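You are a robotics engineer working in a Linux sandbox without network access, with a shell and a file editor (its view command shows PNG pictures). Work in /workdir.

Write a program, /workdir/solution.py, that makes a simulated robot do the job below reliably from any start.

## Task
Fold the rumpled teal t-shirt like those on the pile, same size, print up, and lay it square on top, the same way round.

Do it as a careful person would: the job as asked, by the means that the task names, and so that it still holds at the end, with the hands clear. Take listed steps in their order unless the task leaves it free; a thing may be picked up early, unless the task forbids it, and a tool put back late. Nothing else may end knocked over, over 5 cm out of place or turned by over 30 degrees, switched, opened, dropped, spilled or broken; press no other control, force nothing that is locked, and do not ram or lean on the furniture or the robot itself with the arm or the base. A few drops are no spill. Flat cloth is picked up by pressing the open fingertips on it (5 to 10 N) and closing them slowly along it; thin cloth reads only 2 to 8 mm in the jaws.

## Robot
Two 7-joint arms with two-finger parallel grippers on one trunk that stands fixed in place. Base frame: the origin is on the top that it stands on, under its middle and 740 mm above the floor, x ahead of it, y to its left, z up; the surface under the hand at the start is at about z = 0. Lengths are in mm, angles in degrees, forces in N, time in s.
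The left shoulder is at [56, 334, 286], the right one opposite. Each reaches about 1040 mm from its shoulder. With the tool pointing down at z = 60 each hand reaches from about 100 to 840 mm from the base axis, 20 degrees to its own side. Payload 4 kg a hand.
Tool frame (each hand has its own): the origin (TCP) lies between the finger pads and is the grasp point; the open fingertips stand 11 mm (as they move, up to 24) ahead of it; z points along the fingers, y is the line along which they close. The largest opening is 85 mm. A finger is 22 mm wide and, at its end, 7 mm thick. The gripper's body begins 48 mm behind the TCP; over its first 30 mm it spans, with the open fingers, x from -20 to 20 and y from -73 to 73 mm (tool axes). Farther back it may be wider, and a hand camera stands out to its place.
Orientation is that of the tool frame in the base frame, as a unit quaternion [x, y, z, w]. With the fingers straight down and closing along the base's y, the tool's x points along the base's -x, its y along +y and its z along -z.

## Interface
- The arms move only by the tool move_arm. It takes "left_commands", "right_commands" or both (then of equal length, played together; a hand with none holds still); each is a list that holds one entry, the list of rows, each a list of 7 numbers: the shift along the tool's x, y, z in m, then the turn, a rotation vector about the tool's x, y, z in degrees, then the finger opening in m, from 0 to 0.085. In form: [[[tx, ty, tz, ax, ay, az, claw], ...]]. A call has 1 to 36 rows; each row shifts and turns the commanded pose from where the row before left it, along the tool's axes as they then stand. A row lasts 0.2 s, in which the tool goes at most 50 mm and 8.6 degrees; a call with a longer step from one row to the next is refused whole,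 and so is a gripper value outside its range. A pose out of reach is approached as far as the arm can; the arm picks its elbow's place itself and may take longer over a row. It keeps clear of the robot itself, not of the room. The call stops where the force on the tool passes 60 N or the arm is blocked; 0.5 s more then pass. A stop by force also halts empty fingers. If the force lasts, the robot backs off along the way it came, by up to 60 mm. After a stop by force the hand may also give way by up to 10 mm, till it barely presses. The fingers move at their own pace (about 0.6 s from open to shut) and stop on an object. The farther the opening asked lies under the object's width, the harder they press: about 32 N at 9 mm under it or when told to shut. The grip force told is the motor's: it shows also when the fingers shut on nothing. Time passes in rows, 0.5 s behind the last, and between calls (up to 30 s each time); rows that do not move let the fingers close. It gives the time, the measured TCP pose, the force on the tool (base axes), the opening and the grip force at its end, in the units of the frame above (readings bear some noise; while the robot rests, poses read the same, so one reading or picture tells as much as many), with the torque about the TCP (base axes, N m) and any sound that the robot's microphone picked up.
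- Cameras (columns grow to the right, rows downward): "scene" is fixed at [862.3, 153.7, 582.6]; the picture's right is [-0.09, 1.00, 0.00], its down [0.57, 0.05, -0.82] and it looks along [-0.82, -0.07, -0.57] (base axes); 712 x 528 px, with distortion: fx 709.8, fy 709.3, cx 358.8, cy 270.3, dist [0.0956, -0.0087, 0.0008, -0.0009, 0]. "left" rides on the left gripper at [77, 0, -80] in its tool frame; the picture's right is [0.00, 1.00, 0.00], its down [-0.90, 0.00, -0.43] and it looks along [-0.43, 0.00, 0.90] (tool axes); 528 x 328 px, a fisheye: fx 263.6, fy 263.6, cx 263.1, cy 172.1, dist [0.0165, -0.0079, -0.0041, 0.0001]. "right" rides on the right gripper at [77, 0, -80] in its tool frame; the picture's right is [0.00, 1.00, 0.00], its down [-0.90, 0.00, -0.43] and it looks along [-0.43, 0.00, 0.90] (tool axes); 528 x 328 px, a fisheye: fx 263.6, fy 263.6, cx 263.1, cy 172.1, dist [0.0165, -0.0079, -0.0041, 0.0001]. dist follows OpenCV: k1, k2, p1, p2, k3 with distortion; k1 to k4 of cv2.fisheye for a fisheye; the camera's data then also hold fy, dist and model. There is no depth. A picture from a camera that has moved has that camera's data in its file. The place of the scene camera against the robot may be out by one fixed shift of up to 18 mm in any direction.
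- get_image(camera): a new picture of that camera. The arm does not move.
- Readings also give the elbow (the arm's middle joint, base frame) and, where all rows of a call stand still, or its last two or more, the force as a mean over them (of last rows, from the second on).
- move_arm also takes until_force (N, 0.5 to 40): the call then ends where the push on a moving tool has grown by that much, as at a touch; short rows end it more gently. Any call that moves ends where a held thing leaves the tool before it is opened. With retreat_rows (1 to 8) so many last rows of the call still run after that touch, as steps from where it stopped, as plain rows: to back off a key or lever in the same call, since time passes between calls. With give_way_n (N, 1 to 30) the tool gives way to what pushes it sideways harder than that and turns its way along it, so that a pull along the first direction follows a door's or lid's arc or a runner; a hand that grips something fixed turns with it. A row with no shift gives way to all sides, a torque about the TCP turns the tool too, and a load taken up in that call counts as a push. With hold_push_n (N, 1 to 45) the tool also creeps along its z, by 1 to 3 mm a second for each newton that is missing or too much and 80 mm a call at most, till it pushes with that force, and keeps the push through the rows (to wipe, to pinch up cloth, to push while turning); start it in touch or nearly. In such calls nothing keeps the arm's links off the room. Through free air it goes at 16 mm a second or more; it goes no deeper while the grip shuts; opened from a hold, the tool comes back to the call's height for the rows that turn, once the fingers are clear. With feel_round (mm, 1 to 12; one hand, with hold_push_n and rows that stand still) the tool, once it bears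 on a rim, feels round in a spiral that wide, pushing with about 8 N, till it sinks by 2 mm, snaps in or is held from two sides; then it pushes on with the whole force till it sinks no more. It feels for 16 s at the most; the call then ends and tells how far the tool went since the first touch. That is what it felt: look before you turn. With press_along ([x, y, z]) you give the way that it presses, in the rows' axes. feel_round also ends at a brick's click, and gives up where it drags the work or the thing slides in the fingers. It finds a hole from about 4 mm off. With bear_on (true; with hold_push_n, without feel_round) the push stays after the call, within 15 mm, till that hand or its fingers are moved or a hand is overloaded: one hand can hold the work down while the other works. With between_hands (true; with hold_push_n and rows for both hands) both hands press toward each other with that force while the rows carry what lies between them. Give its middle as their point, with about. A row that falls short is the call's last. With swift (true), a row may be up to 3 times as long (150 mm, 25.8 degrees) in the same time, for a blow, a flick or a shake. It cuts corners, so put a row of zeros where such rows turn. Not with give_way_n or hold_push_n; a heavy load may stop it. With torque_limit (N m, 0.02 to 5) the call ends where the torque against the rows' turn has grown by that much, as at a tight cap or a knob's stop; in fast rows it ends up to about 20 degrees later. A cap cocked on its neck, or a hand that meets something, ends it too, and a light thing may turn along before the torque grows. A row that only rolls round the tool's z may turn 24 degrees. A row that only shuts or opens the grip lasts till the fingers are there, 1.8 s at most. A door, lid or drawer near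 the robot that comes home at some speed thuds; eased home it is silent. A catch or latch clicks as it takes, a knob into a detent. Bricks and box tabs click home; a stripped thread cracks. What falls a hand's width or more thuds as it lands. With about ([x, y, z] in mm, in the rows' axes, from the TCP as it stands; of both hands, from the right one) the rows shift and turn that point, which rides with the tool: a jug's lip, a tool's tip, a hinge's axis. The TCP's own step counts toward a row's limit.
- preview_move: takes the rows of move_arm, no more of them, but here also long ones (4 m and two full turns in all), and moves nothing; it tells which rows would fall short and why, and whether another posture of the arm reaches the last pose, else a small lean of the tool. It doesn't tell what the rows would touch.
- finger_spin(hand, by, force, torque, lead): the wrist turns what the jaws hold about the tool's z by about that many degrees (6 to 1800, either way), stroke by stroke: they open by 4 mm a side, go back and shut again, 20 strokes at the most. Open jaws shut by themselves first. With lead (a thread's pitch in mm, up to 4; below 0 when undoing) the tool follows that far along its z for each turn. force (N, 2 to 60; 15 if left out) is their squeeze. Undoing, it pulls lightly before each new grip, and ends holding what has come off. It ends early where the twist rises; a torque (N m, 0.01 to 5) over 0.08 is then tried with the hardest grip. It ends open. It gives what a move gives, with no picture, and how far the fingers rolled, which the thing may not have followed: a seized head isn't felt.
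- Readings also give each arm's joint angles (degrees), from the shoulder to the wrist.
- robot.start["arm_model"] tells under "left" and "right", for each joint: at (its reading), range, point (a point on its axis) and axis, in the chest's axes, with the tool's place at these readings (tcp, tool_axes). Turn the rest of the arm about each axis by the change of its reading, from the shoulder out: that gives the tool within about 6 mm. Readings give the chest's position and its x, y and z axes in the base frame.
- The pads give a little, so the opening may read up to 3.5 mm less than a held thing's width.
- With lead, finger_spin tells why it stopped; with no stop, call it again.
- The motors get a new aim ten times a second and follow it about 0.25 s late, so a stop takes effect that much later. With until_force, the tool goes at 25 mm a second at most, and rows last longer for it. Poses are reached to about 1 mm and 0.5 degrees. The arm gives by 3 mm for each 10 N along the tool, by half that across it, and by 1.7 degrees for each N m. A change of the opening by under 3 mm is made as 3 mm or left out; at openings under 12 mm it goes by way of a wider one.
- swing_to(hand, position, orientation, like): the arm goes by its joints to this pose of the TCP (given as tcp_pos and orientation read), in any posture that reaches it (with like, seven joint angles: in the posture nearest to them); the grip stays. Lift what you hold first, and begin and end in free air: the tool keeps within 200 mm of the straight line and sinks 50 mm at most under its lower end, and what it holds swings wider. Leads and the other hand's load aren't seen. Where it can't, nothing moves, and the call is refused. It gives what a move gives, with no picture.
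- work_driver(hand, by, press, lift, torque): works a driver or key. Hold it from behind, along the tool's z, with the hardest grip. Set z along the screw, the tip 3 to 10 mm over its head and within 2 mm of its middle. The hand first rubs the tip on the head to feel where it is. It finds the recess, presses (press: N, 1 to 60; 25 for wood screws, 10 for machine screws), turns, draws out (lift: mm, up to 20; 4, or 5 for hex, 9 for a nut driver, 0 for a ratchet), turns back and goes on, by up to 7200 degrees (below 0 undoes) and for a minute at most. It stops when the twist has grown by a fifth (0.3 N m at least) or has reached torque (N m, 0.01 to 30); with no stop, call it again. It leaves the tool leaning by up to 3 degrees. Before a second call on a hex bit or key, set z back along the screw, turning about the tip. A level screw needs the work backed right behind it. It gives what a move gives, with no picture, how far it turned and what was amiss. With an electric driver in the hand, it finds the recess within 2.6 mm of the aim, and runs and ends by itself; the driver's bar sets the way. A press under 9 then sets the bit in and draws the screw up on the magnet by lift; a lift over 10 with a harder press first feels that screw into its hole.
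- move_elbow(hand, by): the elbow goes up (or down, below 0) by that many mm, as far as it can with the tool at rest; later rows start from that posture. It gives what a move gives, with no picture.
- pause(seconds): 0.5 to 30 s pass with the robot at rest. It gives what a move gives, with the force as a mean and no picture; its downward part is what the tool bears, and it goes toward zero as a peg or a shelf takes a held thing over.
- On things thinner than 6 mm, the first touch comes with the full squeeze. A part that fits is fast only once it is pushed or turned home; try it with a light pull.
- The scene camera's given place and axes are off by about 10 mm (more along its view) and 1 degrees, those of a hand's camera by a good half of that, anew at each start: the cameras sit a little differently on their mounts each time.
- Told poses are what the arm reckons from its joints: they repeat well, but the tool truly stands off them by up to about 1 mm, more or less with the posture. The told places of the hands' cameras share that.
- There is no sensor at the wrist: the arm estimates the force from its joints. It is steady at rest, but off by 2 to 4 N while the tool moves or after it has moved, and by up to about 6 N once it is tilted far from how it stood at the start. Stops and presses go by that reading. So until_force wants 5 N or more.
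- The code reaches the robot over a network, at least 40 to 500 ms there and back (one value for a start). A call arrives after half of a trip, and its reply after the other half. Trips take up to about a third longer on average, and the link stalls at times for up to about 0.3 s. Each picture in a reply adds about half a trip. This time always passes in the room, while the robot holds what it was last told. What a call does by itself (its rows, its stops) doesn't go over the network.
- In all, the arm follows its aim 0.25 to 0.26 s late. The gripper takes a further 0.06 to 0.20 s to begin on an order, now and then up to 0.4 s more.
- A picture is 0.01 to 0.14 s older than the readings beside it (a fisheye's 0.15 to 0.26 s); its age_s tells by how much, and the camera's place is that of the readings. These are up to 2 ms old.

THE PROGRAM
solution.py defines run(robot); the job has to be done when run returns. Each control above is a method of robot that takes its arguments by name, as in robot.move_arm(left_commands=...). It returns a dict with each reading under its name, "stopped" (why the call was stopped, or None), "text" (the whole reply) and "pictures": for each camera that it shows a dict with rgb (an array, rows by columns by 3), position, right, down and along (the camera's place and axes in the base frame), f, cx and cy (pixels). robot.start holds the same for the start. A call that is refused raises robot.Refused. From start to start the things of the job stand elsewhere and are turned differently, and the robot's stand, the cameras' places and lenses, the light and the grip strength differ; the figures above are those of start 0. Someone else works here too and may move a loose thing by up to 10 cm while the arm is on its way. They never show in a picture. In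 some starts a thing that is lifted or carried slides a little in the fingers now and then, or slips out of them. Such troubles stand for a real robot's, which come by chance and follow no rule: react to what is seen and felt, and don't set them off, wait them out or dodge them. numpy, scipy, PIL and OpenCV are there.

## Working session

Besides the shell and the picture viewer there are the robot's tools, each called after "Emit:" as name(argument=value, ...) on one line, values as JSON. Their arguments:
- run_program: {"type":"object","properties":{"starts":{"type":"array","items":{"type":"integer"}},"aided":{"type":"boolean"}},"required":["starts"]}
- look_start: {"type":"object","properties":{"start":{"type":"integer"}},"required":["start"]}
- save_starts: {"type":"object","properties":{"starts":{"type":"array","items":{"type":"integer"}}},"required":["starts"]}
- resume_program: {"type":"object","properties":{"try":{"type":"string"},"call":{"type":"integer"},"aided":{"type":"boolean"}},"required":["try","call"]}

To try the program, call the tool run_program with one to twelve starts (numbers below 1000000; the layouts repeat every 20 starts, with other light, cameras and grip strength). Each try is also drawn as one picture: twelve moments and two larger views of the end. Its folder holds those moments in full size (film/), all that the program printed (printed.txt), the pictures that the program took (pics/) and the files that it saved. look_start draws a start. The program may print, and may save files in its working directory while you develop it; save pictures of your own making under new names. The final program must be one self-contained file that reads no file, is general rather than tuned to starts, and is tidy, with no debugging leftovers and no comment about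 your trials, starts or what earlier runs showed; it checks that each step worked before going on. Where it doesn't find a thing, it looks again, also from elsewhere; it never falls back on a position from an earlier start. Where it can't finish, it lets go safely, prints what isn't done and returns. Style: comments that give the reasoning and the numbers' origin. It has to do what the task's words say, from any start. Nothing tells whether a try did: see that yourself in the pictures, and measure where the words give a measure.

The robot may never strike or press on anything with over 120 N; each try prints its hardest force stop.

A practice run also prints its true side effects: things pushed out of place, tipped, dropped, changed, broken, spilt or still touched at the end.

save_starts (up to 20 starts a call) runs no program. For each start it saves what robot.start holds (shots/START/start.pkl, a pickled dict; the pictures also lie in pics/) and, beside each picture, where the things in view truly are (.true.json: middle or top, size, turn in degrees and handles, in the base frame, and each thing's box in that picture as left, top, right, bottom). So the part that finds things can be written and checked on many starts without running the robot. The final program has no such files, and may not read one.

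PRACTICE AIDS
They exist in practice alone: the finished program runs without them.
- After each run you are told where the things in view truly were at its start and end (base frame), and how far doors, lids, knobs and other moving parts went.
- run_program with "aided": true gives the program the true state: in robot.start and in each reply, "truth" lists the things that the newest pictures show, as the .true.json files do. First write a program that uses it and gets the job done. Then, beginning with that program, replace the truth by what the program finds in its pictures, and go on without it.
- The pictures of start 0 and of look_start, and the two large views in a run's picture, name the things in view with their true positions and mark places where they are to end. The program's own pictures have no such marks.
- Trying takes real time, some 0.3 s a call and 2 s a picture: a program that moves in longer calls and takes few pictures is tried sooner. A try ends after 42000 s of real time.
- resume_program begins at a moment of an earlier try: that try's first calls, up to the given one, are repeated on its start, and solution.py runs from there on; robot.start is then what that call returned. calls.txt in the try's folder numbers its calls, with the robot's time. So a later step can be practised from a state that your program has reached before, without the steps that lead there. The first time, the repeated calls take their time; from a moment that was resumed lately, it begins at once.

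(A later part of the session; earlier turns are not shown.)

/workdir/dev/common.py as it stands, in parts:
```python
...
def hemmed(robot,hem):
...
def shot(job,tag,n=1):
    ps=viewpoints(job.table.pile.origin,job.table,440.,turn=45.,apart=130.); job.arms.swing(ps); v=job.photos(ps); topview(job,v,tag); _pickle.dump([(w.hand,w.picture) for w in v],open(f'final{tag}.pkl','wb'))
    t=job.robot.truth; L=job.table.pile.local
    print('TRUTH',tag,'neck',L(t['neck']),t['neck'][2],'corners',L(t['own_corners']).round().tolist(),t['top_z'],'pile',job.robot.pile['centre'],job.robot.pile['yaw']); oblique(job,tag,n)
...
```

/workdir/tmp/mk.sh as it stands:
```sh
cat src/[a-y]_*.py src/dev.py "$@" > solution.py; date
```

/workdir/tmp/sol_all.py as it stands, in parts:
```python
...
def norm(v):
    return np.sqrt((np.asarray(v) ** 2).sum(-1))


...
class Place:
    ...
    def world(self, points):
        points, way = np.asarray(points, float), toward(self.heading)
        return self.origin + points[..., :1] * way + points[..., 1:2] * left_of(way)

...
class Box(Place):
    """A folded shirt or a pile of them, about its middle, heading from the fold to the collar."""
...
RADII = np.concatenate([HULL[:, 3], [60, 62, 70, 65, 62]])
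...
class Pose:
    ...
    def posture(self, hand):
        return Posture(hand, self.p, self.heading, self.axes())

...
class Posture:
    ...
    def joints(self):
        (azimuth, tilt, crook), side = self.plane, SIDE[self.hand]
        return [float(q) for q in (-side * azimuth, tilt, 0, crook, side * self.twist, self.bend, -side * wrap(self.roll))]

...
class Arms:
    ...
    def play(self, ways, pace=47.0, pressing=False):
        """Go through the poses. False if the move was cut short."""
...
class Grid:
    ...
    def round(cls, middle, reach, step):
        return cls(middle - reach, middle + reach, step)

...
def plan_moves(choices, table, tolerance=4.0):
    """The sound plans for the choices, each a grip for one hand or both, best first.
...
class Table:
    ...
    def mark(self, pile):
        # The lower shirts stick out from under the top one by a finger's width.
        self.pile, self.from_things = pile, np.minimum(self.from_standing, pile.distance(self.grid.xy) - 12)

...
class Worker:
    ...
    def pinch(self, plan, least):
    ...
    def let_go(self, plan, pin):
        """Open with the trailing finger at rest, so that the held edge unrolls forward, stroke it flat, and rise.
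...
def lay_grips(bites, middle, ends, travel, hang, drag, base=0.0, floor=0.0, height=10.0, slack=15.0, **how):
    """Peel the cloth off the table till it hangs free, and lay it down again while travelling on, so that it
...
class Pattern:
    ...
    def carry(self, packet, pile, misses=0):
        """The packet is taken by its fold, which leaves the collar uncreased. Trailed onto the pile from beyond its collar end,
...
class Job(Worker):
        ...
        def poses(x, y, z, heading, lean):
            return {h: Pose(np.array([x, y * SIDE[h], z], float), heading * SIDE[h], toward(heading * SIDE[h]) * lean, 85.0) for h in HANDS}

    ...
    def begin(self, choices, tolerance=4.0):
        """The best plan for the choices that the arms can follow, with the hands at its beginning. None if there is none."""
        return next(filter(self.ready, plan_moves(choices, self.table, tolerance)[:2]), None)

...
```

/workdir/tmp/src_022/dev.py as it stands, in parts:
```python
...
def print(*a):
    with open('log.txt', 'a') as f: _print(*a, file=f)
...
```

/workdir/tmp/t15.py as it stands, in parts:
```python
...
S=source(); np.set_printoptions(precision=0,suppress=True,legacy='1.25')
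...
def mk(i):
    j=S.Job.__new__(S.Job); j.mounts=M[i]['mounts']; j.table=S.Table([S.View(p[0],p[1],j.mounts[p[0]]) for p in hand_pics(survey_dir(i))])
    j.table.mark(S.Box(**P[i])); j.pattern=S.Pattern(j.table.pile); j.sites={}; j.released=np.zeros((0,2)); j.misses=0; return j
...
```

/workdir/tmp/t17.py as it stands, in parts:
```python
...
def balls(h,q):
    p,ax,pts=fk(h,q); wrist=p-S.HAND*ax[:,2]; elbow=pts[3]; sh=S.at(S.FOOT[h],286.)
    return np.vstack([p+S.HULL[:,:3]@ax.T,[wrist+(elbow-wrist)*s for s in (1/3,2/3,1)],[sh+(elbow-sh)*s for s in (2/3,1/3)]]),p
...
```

View /workdir/tmp/a.png

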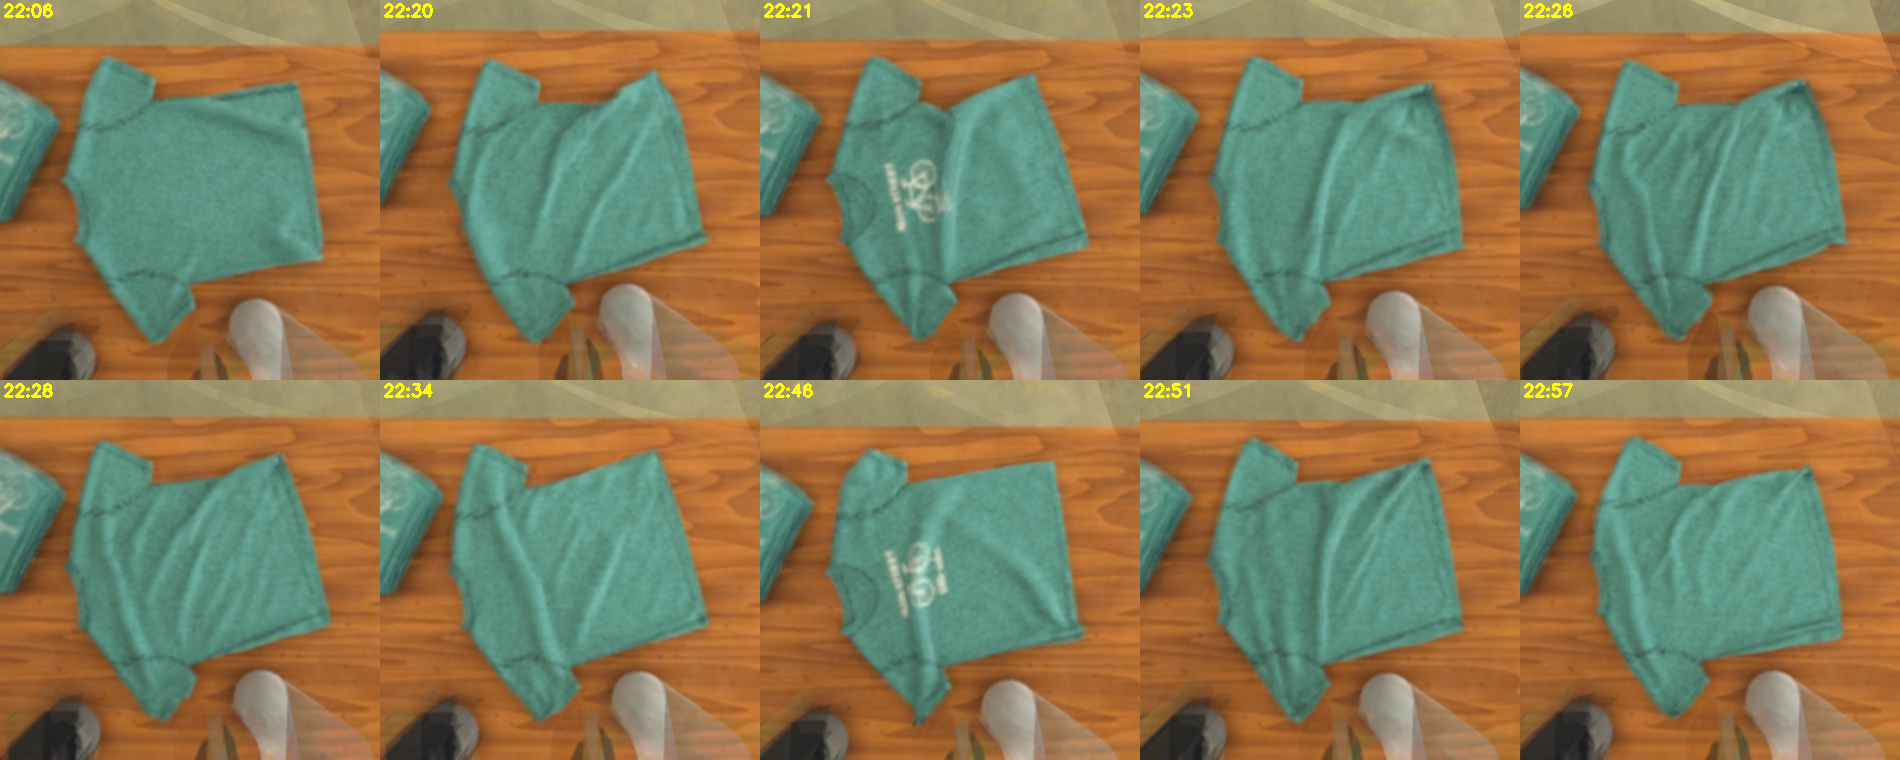

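```bash
cd /workdir; cat > tmp/rs.py <<'E'
import glob,re,sys,numpy as np
for f in sorted(glob.glob('runs/0%s_start*/log.txt'%sys.argv[1])):
    last=None; out=[]
    for l in open(f):
        if l.startswith('HANDLE'):
            last=l.split()[1]; m=re.findall(r"\(\[(-?[\d.]+), (-?[\d.]+)\], \[(-?[\d.]+), (-?[\d.]+)",l); cost=l.split()[4]
        if l.startswith('fit') and last=='lay_flat':
            w=l.split()
            r=w[-1] if w[-1]!='ridges' else None
            out.append(f"{float(r)/1000:.0f}" if r and int(w[1])>1000 else '-'); last=None
    print(f[5:16],' '.join(out))
E
python3 tmp/rs.py '[12][6-9]' ; python3 tmp/rs.py '22'
```

```text
016_start1/ 
017_start1/ 
018_start1/ 
019_start1/ 
022_start20 4 11 - - 12 5 9
022_start21 - - 5
022_start22 11 29 27 - 26 28 30 23 21 - - - - 32 23 16 23 25 24 24 18 25 20 13 24 25 11 20 21 8 4 10 26 - - - - 9 13
022_start23 20 12
022_start25 - 1
022_start26 9 1
022_start28 5 - - - - 20 15
022_start29 - - - - 5
022_start30 8
022_start33 - 20
022_start34 - 6
022_start36 6 7
```

```bash
cd /workdir; grep -n -B9 "can't carry" runs/022_start22/log.txt | cut -c1-420 | grep -v image | head -40
```

```text
264-  #227 swing_to t=654.3 real=1690 | r [456,-222,226] F[0,1,1] w84.8/0 q[13,24,0,92,-2,72,-3]
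265-   REFUSED swing_to it found no way there; nothing moved
266-  #228 swing_to t=655.2 real=1691 | l [395,389,380] F[1,0,0] w85.1/0 q[-9,3,1,90,0,87,0]
267-  #229 swing_to t=657.8 real=1692 | r [395,-389,379] F[0,2,-1] w84.8/0 q[-10,4,0,90,0,87,0]
268-  #230 swing_to t=663.0 real=1696 | l [184,-280,224] F[0,-2,1] w85.1/0 q[78,64,1,15,-1,113,-87]
269-   REFUSED swing_to it found no way there; nothing moved
270-  #231 swing_to t=674.2 real=1703 | l [390,-235,186] F[-2,2,2] w85.1/0 q[53,62,-2,28,-12,97,120]
271-  #232 swing_to t=678.1 real=1706 | r [251,-268,183] F[0,1,0] w84.8/0 q[-12,-4,3,142,-28,48,35]
272-  #233 preview_move left hand would fall short: row 17 (row 17: the arm would meet the other arm; short by 54.0 mm and 10.0 degrees; another posture of the arm reaches the last pose)
273:the hands can't carry the folded shirt to the pile
--
2474-LOOK 115 call 2115 middle [ 281.7 -482.2]
2475-packet Box(origin=array([ 277.1, -480.7]), heading=265.07049993122735, length=232.1547614610448, width=198.34493422544773, top=20.0) [ 188.3 -106.5] [426.6  95.6] hem 381.165283203125
2476-  #2116 swing_to t=5978.8 real=14886 | l [224,-360,184] F[2,1,0] w85.1/0 q[68,50,0,56,-22,61,126]
2477-  #2117 swing_to t=5981.8 real=14888 | r [358,-377,186] F[-3,0,0] w85.1/0 q[-3,16,0,114,8,62,-7]
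2478-  #2118 preview_move left hand would fall short: row 16 (row 16: the arm would meet the other arm; short by 121.0 mm and 15.0 degrees; another posture of the arm reaches the last pose) right hand would fall short: row 16 (row 16: the arm would meet the other arm; short by 98.0 mm and 27.0 degrees; no clear posture reaches the last pose from here)
2479-  #2119 swing_to t=5992.4 real=14897 | l [220,-361,184] F[3,3,-1] w85.1/0 q[75,48,1,58,-7,56,-67]
2480-  #2120 swing_to t=5993.3 real=14897 | r [356,-376,185] F[-2,0,0] w85.1/0 q[-1,14,0,116,10,58,-10]
2481-  #2121 preview_move left hand would fall short: row 16 (row 16: the arm would meet the other arm; short by 109.0 mm and 14.0 degrees; another posture of the arm reaches the last pose) right hand would fall short: row 16 (row 16: the arm would meet the other arm; short by 106.0 mm and 29.0 degrees; no clear posture reaches the last pose from here; it does with the tool turned by [-15.0, -25.0, 6.0] degrees about
2482:the hands can't carry the folded shirt to the pile
--
2758-   REFUSED swing_to it found no way there; nothing moved
2759-   REFUSED swing_to it found no way there; nothing moved
2760-  #2358 swing_to t=6687.8 real=17062 | l [395,389,380] F[4,1,1] w85.1/0 q[-5,3,5,90,0,87,1]
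2761-  #2359 swing_to t=6689.9 real=17063 | r [395,-389,380] F[-1,0,1] w85.1/0 q[-10,4,0,90,0,87,0]
2762-   REFUSED swing_to it found no way there; nothing moved
2763-  #2360 swing_to t=6690.7 real=17064 | r [395,-389,379] F[-1,0,0] w85.1/0 q[-10,4,0,90,0,87,0]
2764-  #2361 swing_to t=6691.5 real=17065 | l [395,389,380] F[4,1,1] w85.1/0 q[-5,3,5,90,0,87,1]
2765-  #2362 swing_to t=6693.2 real=17066 | r [417,-395,225] F[-1,0,0] w85.1/0 q[-4,18,-1,101,9,69,-5]
2766-   REFUSED swing_to it found no way there; nothing moved
2767:the hands can't carry the folded shirt to the pile
```

```bash
cd /workdir; export OMP_NUM_THREADS=1; cat tmp/load.py; cat > tmp/t20.py <<'E'
import sys; sys.path.insert(0,'/workdir/tmp')
from t15 import *
j=mk(2); j.table.mark(S.Box(np.array([364.7,131.]),152.65,223.4,186.3,56.))
pk=S.Box(np.array([277.1,-480.7]),265.07,232.,198.,20.)
for plan in S.plan_moves(j.pattern.carry(pk,j.table.pile),j.table,10.)[:2]:
    print(plan.cost,plan.fault)
    for k in (1,8,12,14,15,16):
        a,b=[plan.poses[h][k] for h in S.HANDS]; A,B=a.posture('left'),b.posture('right')
        d=S.norm(A.balls[:,None]-B.balls)-S.RADII[:,None]-S.RADII; i=np.unravel_index(d.argmin(),d.shape)
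        print(k,a.p,round(a.heading),a.lean,np.array(A.joints()),'|',b.p,round(b.heading),b.lean,np.array(B.joints()),i,round(d.min()))
E
python3 tmp/t20.py
```

```text
import glob, json, os, sys, pickle, cv2, numpy as np
def source(*extra):
    ns={'__name__':'sol'}; import types; m=types.ModuleType('sol'); sys.modules['sol']=m
    txt=''.join(open(f).read() for f in sorted(glob.glob('/workdir/src/[a-y]_*.py')))
    exec(compile(txt,'sol_all','exec'),m.__dict__); open('/workdir/tmp/sol_all.py','w').write(txt)
    return m
def pic(f):
    p=json.load(open(f[:-4]+'.json')); p={k:(np.array(v) if isinstance(v,list) else v) for k,v in p.items()}
    p['rgb']=cv2.imread(f)[...,::-1].copy(); return p
def hand_pics(d):
    return [(f.split('_')[-1][:-4],pic(f),f) for f in sorted(glob.glob(d+'/pics/*.png')) if 'scene' not in f and '000_' not in f]
def survey_dir(i): return f'/workdir/runs/{"007" if i<12 else "008"}_start{i}'
def north(im): return np.ascontiguousarray(np.swapaxes(im,0,1)[::-1,::-1])
5.979142026462636 0.2566568413753316
1 [ 227. -364.   26.] -185 [-17. -10.] [ 68.  70.   0.  41. -22.  67. 125.] | [ 360. -375.   26.] -5 [-18. -11.] [  1.  41.   0. 117.  15.  42. -20.] (10, 10) 12
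8 [187. 146. 298.] -116 [20. -7.] [ 81. -21.   0. 128.  20.  64.  28.] | [257. 262. 299.] 63 [-1.  0.] [71. 48.  0. 34. -1. 98. -8.] (10, 11) 25
12 [358.  58. 148.] -117 [16. -6.] [ 49.  17.   0. 124.  19.  26.  52.] | [428. 171. 150.] 63 [-5.  8.] [ 49.  48.   0.  63. -10.  66.  18.] (10, 11) 12
14 [405.  34. 100.] -117 [17. -6.] [ 46.  28.   0. 119.  25.  19.  49.] | [476. 147. 101.] 63 [-6.  8.] [ 44.  54.   0.  60. -11.  65.  23.] (10, 11) 17
15 [431.  20. 100.] -117 [17. -6.] [ 45.  30.   0. 114.  21.  21.  54.] | [502. 133. 101.] 63 [-6.  8.] [ 42.  55.   0.  57. -11.  67.  25.] (10, 11) 12
16 [438.  16. 261.] -117 [-0.  3.] [41. 28.  0. 78.  2. 76. 76.] | [490. 147. 258.] 62 [ 23. -25.] [ 63.  61.   0.  25.  33. 105.   5.] (11, 12) 12
6.934971370275009 1.288225397659418
1 [ 223. -362.   25.] -3 [ -9. -14.] [ 71.  63.   0.  56. -17.  51. -59.] | [ 362. -376.   26.] -6 [-21.  -9.] [ -0.  42.   0. 113.  12.  47. -15.] (7, 5) 12
8 [187. 146. 298.] 62 [20. -6.] [  83.  -21.    0.  128.   21.   65. -152.] | [259. 263. 300.] 59 [-5. -2.] [ 70.  53.   0.  25.  -4. 105. -11.] (6, 4) 18
12 [357.  58. 148.] 63 [17. -5.] [  50.   17.    0.  124.   24.   25. -134.] | [429. 173. 149.] 63 [-6.  5.] [50. 51.  0. 57. -8. 73. 15.] (6, 4) 12
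14 [404.  33. 100.] 63 [19. -4.] [  48.   28.    0.  119.   34.   20. -143.] | [476. 147. 101.] 63 [-6.  7.] [ 44.  54.   0.  60. -11.  65.  23.] (6, 4) 12
15 [430.  20. 100.] 63 [19. -4.] [  47.   30.    0.  114.   30.   22. -136.] | [502. 134. 101.] 63 [-6.  7.] [ 42.  55.   0.  57. -10.  67.  25.] (10, 12) 12
16 [438.  17. 261.] 62 [-0.  3.] [  41.   28.    0.   77.    2.   76. -104.] | [490. 147. 258.] 62 [ 23. -25.] [ 63.  61.   0.  25.  33. 105.   5.] (11, 12) 12
```

```bash
cd /workdir; cat > dev/x3.py <<'E'
def carry_1(job,packet,inset=38.,drag=50.,shift=10.):
    pile=job.table.pile; arms=job.arms
    local = np.array([(inset - packet.length / 2, 0.)]); gap=inset+20
    plan=job.begin(lay_grips([(pick, packet.heading + 180) for pick in packet.world(local)], packet.world((-0.25 * packet.length, 0)),
                         pile.world(local-(shift,0)), pile.heading + 180, hang=packet.length - inset, drag=drag, floor=pile.top,
                         height=20.0, slack=8.0, gap=gap, wipe=0.0, cant=np.degrees(12.0 / gap)),10.)
    job.pinch(plan,2.0); ways=plan.ways
    def snap():
        for c in ('scene',): job.robot.get_image(camera=c)
    arms.play({h:w[1:7] for h,w in ways.items()}); snap(); arms.play({h:w[7:10] for h,w in ways.items()}); snap(); arms.play({h:w[10:] for h,w in ways.items()}); snap()
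    job.let_go(plan,True)
def run(robot):
  try:
    job,place,packet=hemmed(robot,382.)
    carry_1(job,packet); shot(job,'a')
  except Trouble as t: print(t)
  except Exception: print(_tb.format_exc()); raise
E
cat dev/hook.py dev/common.py dev/x3.py > tmp/h.py; bash tmp/mk.sh tmp/h.py
```

```text
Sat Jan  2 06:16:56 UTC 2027
```

Emit:
resume_program(try="018_start1", call=310, aided=true)

```text
start 1: the program ran to its end; ended at 1228 s after 41 calls; force stops 0; side effects: none; picture: runs/023_start1/film.png
truly, at the start (base frame, mm): toddler t-shirt middle [292.0, 15.0, 26.0], its own corners (two of the hem, then the upper outer ends) [[279.0, 29.0, 1.0], [283.0, -38.0, 1.0], [287.0, -80.0, 5.0], [267.0, 110.0, 1.0]], the middle of its top edge [240.0, -88.0, 1.0], 24% lying open; folded toddler t-shirt middle [536.0, 292.0, 52.0], turned 37.0 degrees; folded toddler t-shirt middle [535.0, 305.0, 31.0], turned 38.0 degrees; folded toddler t-shirt middle [536.0, 298.0, 10.0], turned 36.0 degrees; size sign middle [332.0, 686.0, 45.0], turned 45.0 degrees
truly, at the end (base frame, mm): toddler t-shirt middle [532.0, 299.0, 81.0], its own corners (two of the hem, then the upper outer ends) [[431.0, 328.0, 64.0], [513.0, 354.0, 82.0], [462.0, 314.0, 95.0], [542.0, 376.0, 83.0]], the middle of its top edge [508.0, 392.0, 65.0], 24% lying open; folded toddler t-shirt middle [536.0, 292.0, 52.0], turned 37.0 degrees; folded toddler t-shirt middle [535.0, 305.0, 31.0], turned 38.0 degrees; folded toddler t-shirt middle [536.0, 298.0, 10.0], turned 36.0 degrees
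```

```bash
cd /workdir; ls runs/023_start1 runs/023_start1/pics; grep -v "^  #" runs/023_start1/log.txt | cut -c1-250; grep "move_arm" runs/023_start1/log.txt | tail -12 | cut -c1-170
python3 - <<'E'
import cv2,glob,numpy as np
d='runs/023_start1/'
a=[cv2.imread(f) for f in sorted(glob.glob(d+'pics/*scene.png'))[-3:]]
a=[cv2.resize(i,(534,396)) for i in a]
t=cv2.imread(d+'topa.png'); s=cv2.imread(d+'sidea.png') if glob.glob(d+'sidea.png') else t*0
row=np.hstack([t,s]); top=np.hstack(a); W=max(row.shape[1],top.shape[1])
pad=lambda i:np.pad(i,((0,0),(0,W-i.shape[1]),(0,0)))
cv2.imwrite('tmp/a.png',np.vstack([pad(top),pad(row)]))
E
```

```text
runs/023_start1:
calls.txt
film
film.png
finala.pkl
log.txt
o01.pkl
o01.png
pics
printed.txt
sidea.png
solution.py
survey.pkl
topa.png

runs/023_start1/pics:
361_left.json
361_left.png
374_right.json
374_right.png
375_left.json
375_left.png
379_right.json
379_right.png
380_left.json
380_left.png
388_scene.json
388_scene.png
390_scene.json
390_scene.png
392_scene.json
392_scene.png
398_left.json
398_left.png
399_right.json
399_right.png
403_left.json
403_left.png
HANDLE hemmed call 3 3.9 2.5 {'left': ([522.0, 64.0], [269.0, -152.0, 22.0]), 'right': ([435.0, 166.0], [182.0, -50.0, 22.0])}
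LOOK 1 call 18 middle [264.3 -67.3]
packet Box(origin=array([262.2, -68.1]), heading=220.5, length=216.32806646018116, width=181.013365150364, top=20.0) [200.1 -92.2] [420.4  89.8] hem 382.0
TRUTH a neck [ 97.6 -39.3] 65.0 corners [[93.0, 61.0], [64.0, -20.0], [63.0, 44.0], [64.0, -57.0]] 112.0 pile [536.0, 292.0, 52.0] 37.0
  #11 move_arm t=1142.5 real=2846 | l [249,109,493] F[0,0,0] w85.2/0 q[36,-20,0,94,-12,81,25] | r [275,-302,493] F[1,2,-1] w85.2/0 q[-32,-21,2,95,-29,102,79]
  #16 move_arm t=1157.9 real=2859 | l [218,66,459] F[0,0,2] w85.2/0 q[70,-9,-3,90,15,89,-54] | r [238,-196,464] F[0,0,1] w85.2/0 q[46,-19,-2,94,8,95,-39]
  #22 move_arm t=1174.0 real=2872 | l [341,-2,69] F[-2,1,1] w57.9/0 q[39,37,-4,106,-16,40,20]
  #23 move_arm t=1177.0 real=2901 | l [320,-19,26] F[1,2,7] w4.8/12 q[41,42,-5,109,-17,31,19]
  #24 move_arm t=1182.7 real=2968 | l [446,408,286] F[1,0,0] w4.8/11 q[22,15,43,97,-10,72,-14]
  #26 move_arm t=1186.3 real=3015 | l [521,309,180] F[-1,-1,0] w4.8/11 q[27,31,38,96,-21,61,-20]
  #28 move_arm t=1188.9 real=3053 | l [583,226,100] F[0,0,1] w4.8/12 q[30,45,33,85,-27,58,-27]
  #30 move_arm t=1192.7 real=3119 | l [584,226,92] F[1,1,5] w4.8/11 q[30,46,33,86,-27,57,-27] stopped in row 10 (left hand): the force on the tool changed by as much as w
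  #31 move_arm t=1196.2 real=3153 | l [601,203,258] F[0,0,1] w58.5/0 q[30,38,35,66,-21,82,-36]
  #34 move_arm t=1208.3 real=3161 | l [482,365,354] F[0,0,0] w85.2/0 q[-3,13,0,84,3,80,-37] | r [486,163,340] F[-1,2,0] w85.2/0 q[54,41,-2,44,14,84,-48]
  #39 move_arm t=1225.0 real=3175 | l [448,84,128] F[0,1,2] w85.2/0 q[62,62,2,77,46,95,-148]
  #41 move_arm t=1227.7 real=3177 | l [448,84,300] F[1,1,0] w85.2/0 q[62,47,2,73,49,107,-134]
```

View /workdir/tmp/a.png

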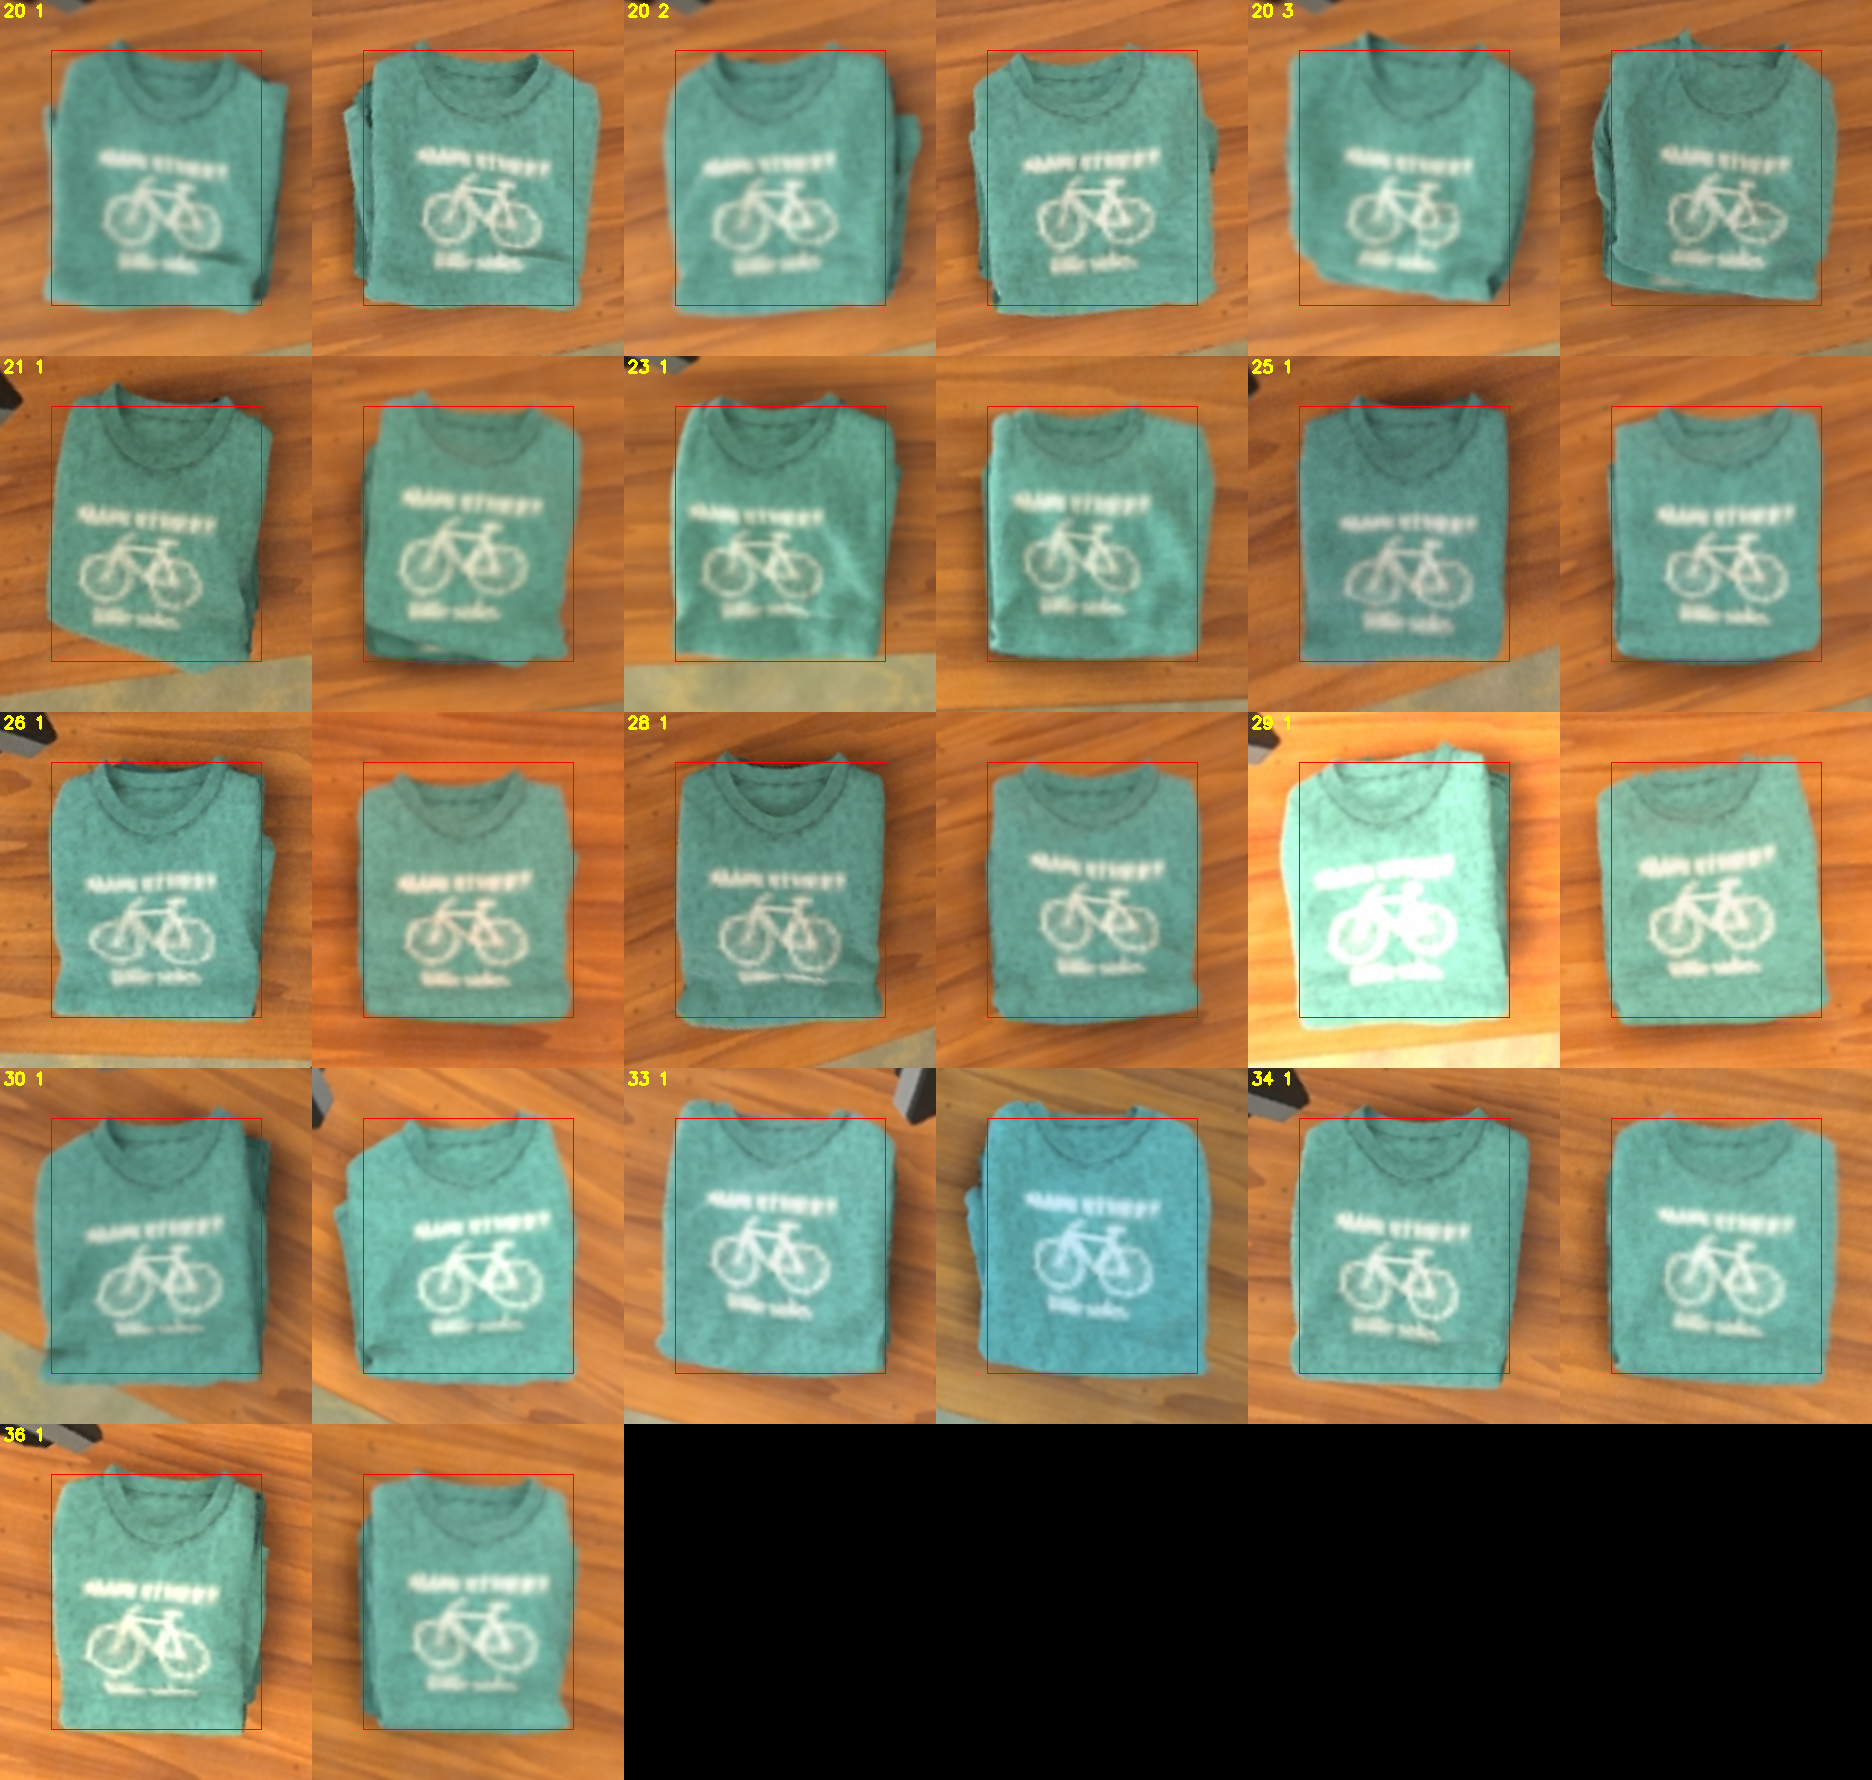

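```bash
cd /workdir; export OMP_NUM_THREADS=1; cat tmp/t18.py tmp/tv.py; grep -H "^CHECK" runs/022_start*/log.txt | sed 's/runs.022_//; s/.log.txt//'; python3 tmp/tv.py 022 20 21 23 25 26 28 29 30 33 34 36
```

```text
import sys; sys.path.insert(0,'/workdir/tmp')
from load import *; import tp
S=source(); np.set_printoptions(precision=0,suppress=True,legacy='1.25'); ims=[]
for f in sys.argv[1:]:
    f='/workdir/runs/'+f; d=os.path.dirname(f); sv=pickle.load(open(d+'/survey.pkl','rb')); s=int(d.split('start')[1])
    views=[S.View(h,p,sv['mounts'][h]) for h,p in pickle.load(open(f,'rb'))]
    o,h=tp.pile(s); pile=S.Box(o,h,223.,182.,57.)
    top,ag=S.print_level(views,pile.origin); z=pile.top+14
    g=S.Grid((-170,-150),(170,150),1.5); g0=S.Grid((-170,-150),(170,150),1.5); g.xy=pile.world(g0.xy)
    si=S.Sight(views,g,z); m=si.pieces(5000)[0]; loc=g0.xy[m]; ink=g0.xy[S.Sight(views,g,top).ink]
    b=S.box_round(loc); 
    print(f[14:],'top',top,round(ag,2),'low',loc.min(0),'high',loc.max(0),'box',b.origin,round(S.wrap(b.heading,90),1),round(b.length),round(b.width),'fill',round(len(loc)*2.25/b.length/b.width,2),'ink',len(ink),ink.mean(0),np.percentile(ink,(2,98),axis=0).ravel())
    im=np.median([v.flatten(g,top)[0] for v in views[:1]],0)[...,::-1].astype(np.uint8).copy(); im[m&~S.grow(m,-1)]=(0,255,255)
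    cv2.polylines(im,[g0.cell([(114.5,94.5),(-114.5,94.5),(-114.5,-94.5),(114.5,-94.5)]).astype(np.int32)],True,(0,0,255),1); ims.append(cv2.resize(north(im),None,fx=1.5,fy=1.5))
while len(ims)%6: ims.append(ims[0]*0)
cv2.imwrite('/workdir/tmp/a.png',np.vstack([np.hstack(ims[i:i+6]) for i in range(0,len(ims),6)]))
# top views of all checks: python3 tmp/tv.py RUN start...
import sys,glob,cv2,numpy as np,os
ims=[]
for s in sys.argv[2:]:
    for f in sorted(glob.glob(f'/workdir/runs/{sys.argv[1]}_start{s}/top*.png')):
        t=cv2.imread(f); cv2.putText(t,s+' '+os.path.basename(f)[3:-4],(3,16),0,0.55,(0,255,255),2); ims.append(t)
while len(ims)%3: ims.append(ims[0]*0)
cv2.imwrite('/workdir/tmp/a.png',np.vstack([np.hstack(ims[i:i+3]) for i in range(0,len(ims),3)]))
start20:CHECK 86.0 0.98 [10.4  9.4 10.5 23.8] 0.869 -5.4 [-28.1  -7.9]
start20:CHECK 86.0 0.96 [ 8.9 13.4 15.7 22.4] 0.879 5.4 [-29.1   3.1]
start20:CHECK 86.0 0.96 [18.5 15.3  0.8 18.5] 0.88 -5.5 [-28.7  -2.7]
start21:CHECK 90.0 0.94 [17.1  2.1  7.5 10.3] 0.887 -5.8 [-22.6   8.8]
start22:CHECK 82.0 0.97 [15.2 22.   5.   7.6] 0.887 -4.6 [-27.3   2.9]
start23:CHECK 88.0 0.94 [ 6.   1.   1.  14.9] 0.896 1.1 [-19.6  13. ]
start25:CHECK 82.0 0.97 [7.3 5.5 2.1 2.6] 0.921 1.1 [-29.8  -5.3]
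start26:CHECK 84.0 0.96 [ 0.1  6.5 12.7  9. ] 0.897 0.2 [-33.9   2.1]
start28:CHECK 90.0 0.95 [5.1 4.4 9.6 3.7] 0.91 0.0 [-26.4  -1.9]
start29:CHECK 84.0 0.97 [ 9.9 13.6 10.   1. ] 0.924 3.7 [-21.9   8.2]
start30:CHECK 84.0 0.97 [ 9.8 17.  14.9  4.8] 0.885 4.0 [-22.   -5.1]
start33:CHECK 86.0 0.93 [19.7 14.3  7.2  7.5] 0.909 -2.7 [-4.9  4.5]
start34:CHECK 84.0 0.97 [ 7.7  3.8 13.4 18.4] 0.918 -5.0 [-23.4  -0.8]
start36:CHECK 92.0 0.97 [7.5 0.9 8.6 8.1] 0.904 -2.0 [-25.8   0.6]
```

View /workdir/tmp/a.png

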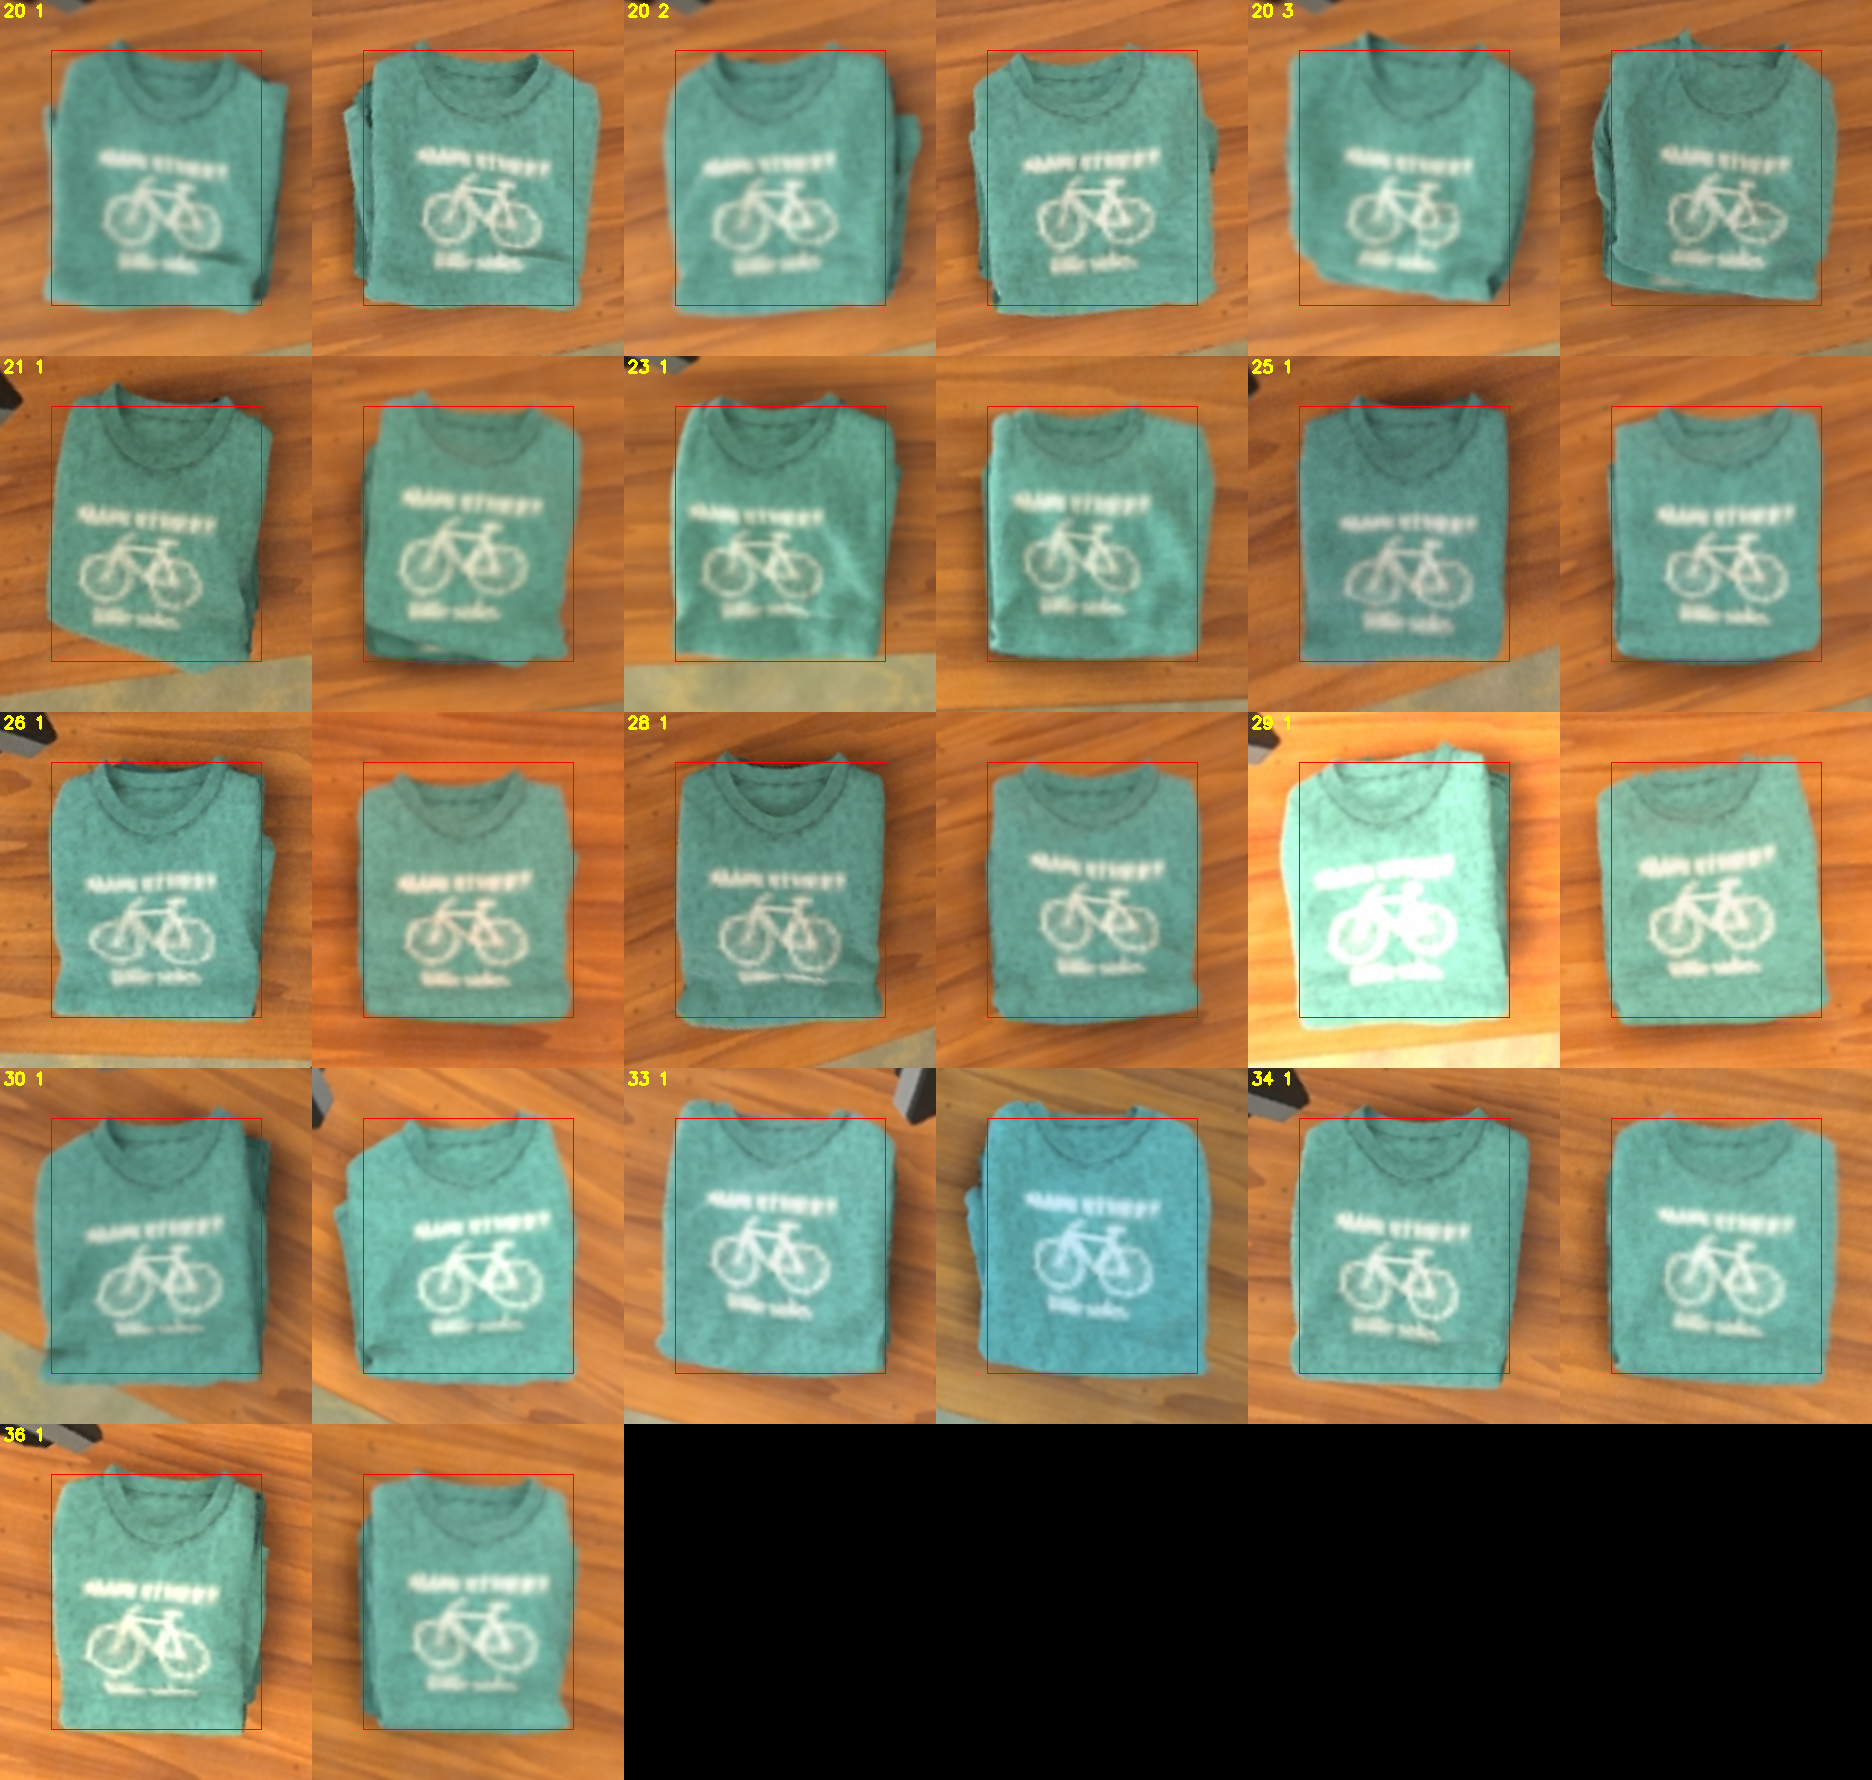

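```bash
cd /workdir; for s in 20 21 22 23 25 26 28 29 30 33 34 36; do grep -A14 "^HANDLE stack" runs/022_start$s/log.txt | grep -E "move_arm|HANDLE" | awk '/HANDLE/{n=0} {n++} n==3' | sed -E 's/ q\[[^]]*\]//g; s/t=[0-9.]+ real=[0-9]+//' | sed "s/^/$s/" | cut -c1-150; done; grep -B12 "^HANDLE stack" runs/022_start21/log.txt | grep -E "^packet|^LOOK"; python3 - <<'E'
import cv2,numpy as np,re
ims=[]
for s in (20,21,25,30,33,29):
    L=[l for l in open(f'runs/022_start{s}/log.txt') if l.startswith(('LOOK','packet'))]
    for a,b in zip(L,L[1:]):
        if b.startswith('packet'):
            n=int(a.split()[1]); im=cv2.imread(f'runs/022_start{s}/o{n:02d}.png')[110:330,110:330]; im=cv2.resize(im,(370,370),interpolation=cv2.INTER_CUBIC); cv2.putText(im,f'{s}:{n}',(3,16),0,0.55,(0,255,255),2); ims.append(im)
while len(ims)%5: ims.append(ims[0]*0)
cv2.imwrite('tmp/a.png',np.vstack([np.hstack(ims[i:i+5]) for i in range(0,len(ims),5)]))
E
```

```text
20  #228 move_arm  | l [378,-28,32] F[-4,2,16] w8.3/22 | r [342,-161,30] F[-6,2,13] w8.1/22
20  #618 move_arm  | l [395,3,32] F[-4,3,17] w7.5/20 | r [358,-129,29] F[-4,6,11] w8.1/26
20  #881 move_arm  | l [358,-1,32] F[-2,3,13] w7.5/20 | r [318,-134,29] F[-4,2,10] w3.6/4
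20  #897 move_arm  | l [379,-6,31] F[-3,3,15] w7.5/22 | r [340,-138,29] F[-6,4,16] w6.5/8
21  #229 move_arm  | l [319,56,30] F[-4,4,14] w7.7/31 | r [192,3,30] F[-3,4,14] w5.3/7
21  #245 move_arm  | l [329,40,29] F[-3,4,14] w8.4/26 | r [203,-12,30] F[-2,7,15] w5.5/8
22  #783 move_arm  | l [272,-218,31] F[2,-1,10] w8.4/12 | r [410,-185,30] F[-1,-4,16] w8.1/9
23  #385 move_arm  | l [232,-84,31] F[2,0,10] w8.4/21 | r [315,31,28] F[4,-3,10] w8.7/17
25  #320 move_arm  | l [213,-10,29] F[0,-6,13] w7.0/19 | r [336,-68,30] F[-3,-1,14] w7.4/25
26  #229 move_arm  | l [340,90,29] F[-3,-1,12] w7.9/22 | r [398,-35,31] F[-3,0,10] w7.6/23
28  #317 move_arm  | l [410,102,29] F[-2,3,11] w7.9/37 | r [288,46,30] F[1,2,10] w7.2/34
29  #248 move_arm  | l [281,204,30] F[-5,0,14] w7.5/19 | r [351,85,31] F[-4,-1,12] w7.2/24
30  #175 move_arm  | l [283,142,30] F[-6,-2,18] w7.7/31 | r [341,17,31] F[-5,-1,16] w8.0/34
33  #226 move_arm  | l [281,-222,30] F[-1,-3,8] w8.3/23 | r [421,-204,30] F[0,-4,10] w7.7/16
34  #193 move_arm  | l [376,70,31] F[-3,4,16] w7.5/35 | r [265,-10,31] F[-3,5,17] w7.3/30
36  #210 move_arm  | l [358,76,29] F[-3,2,10] w7.5/29 | r [252,-9,29] F[-4,0,12] w7.2/27
LOOK 11 call 224 middle [287.  -44.3]
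packet Box(origin=array([285.5, -43.8]), heading=294.71329643054145, length=220.94263771763005, width=181.5694768025379, top=20.0) [192.6 -91.2] [416.9  92.2] hem 375.5999450683594
LOOK 12 call 240 middle [295.1 -54.8]
packet Box(origin=array([293.7, -54.7]), heading=294.71329643054145, length=218.89701856008276, width=184.78952145120167, top=20.0) [206.5 -90.8] [429.4  97.9] hem 375.5999450683594
```

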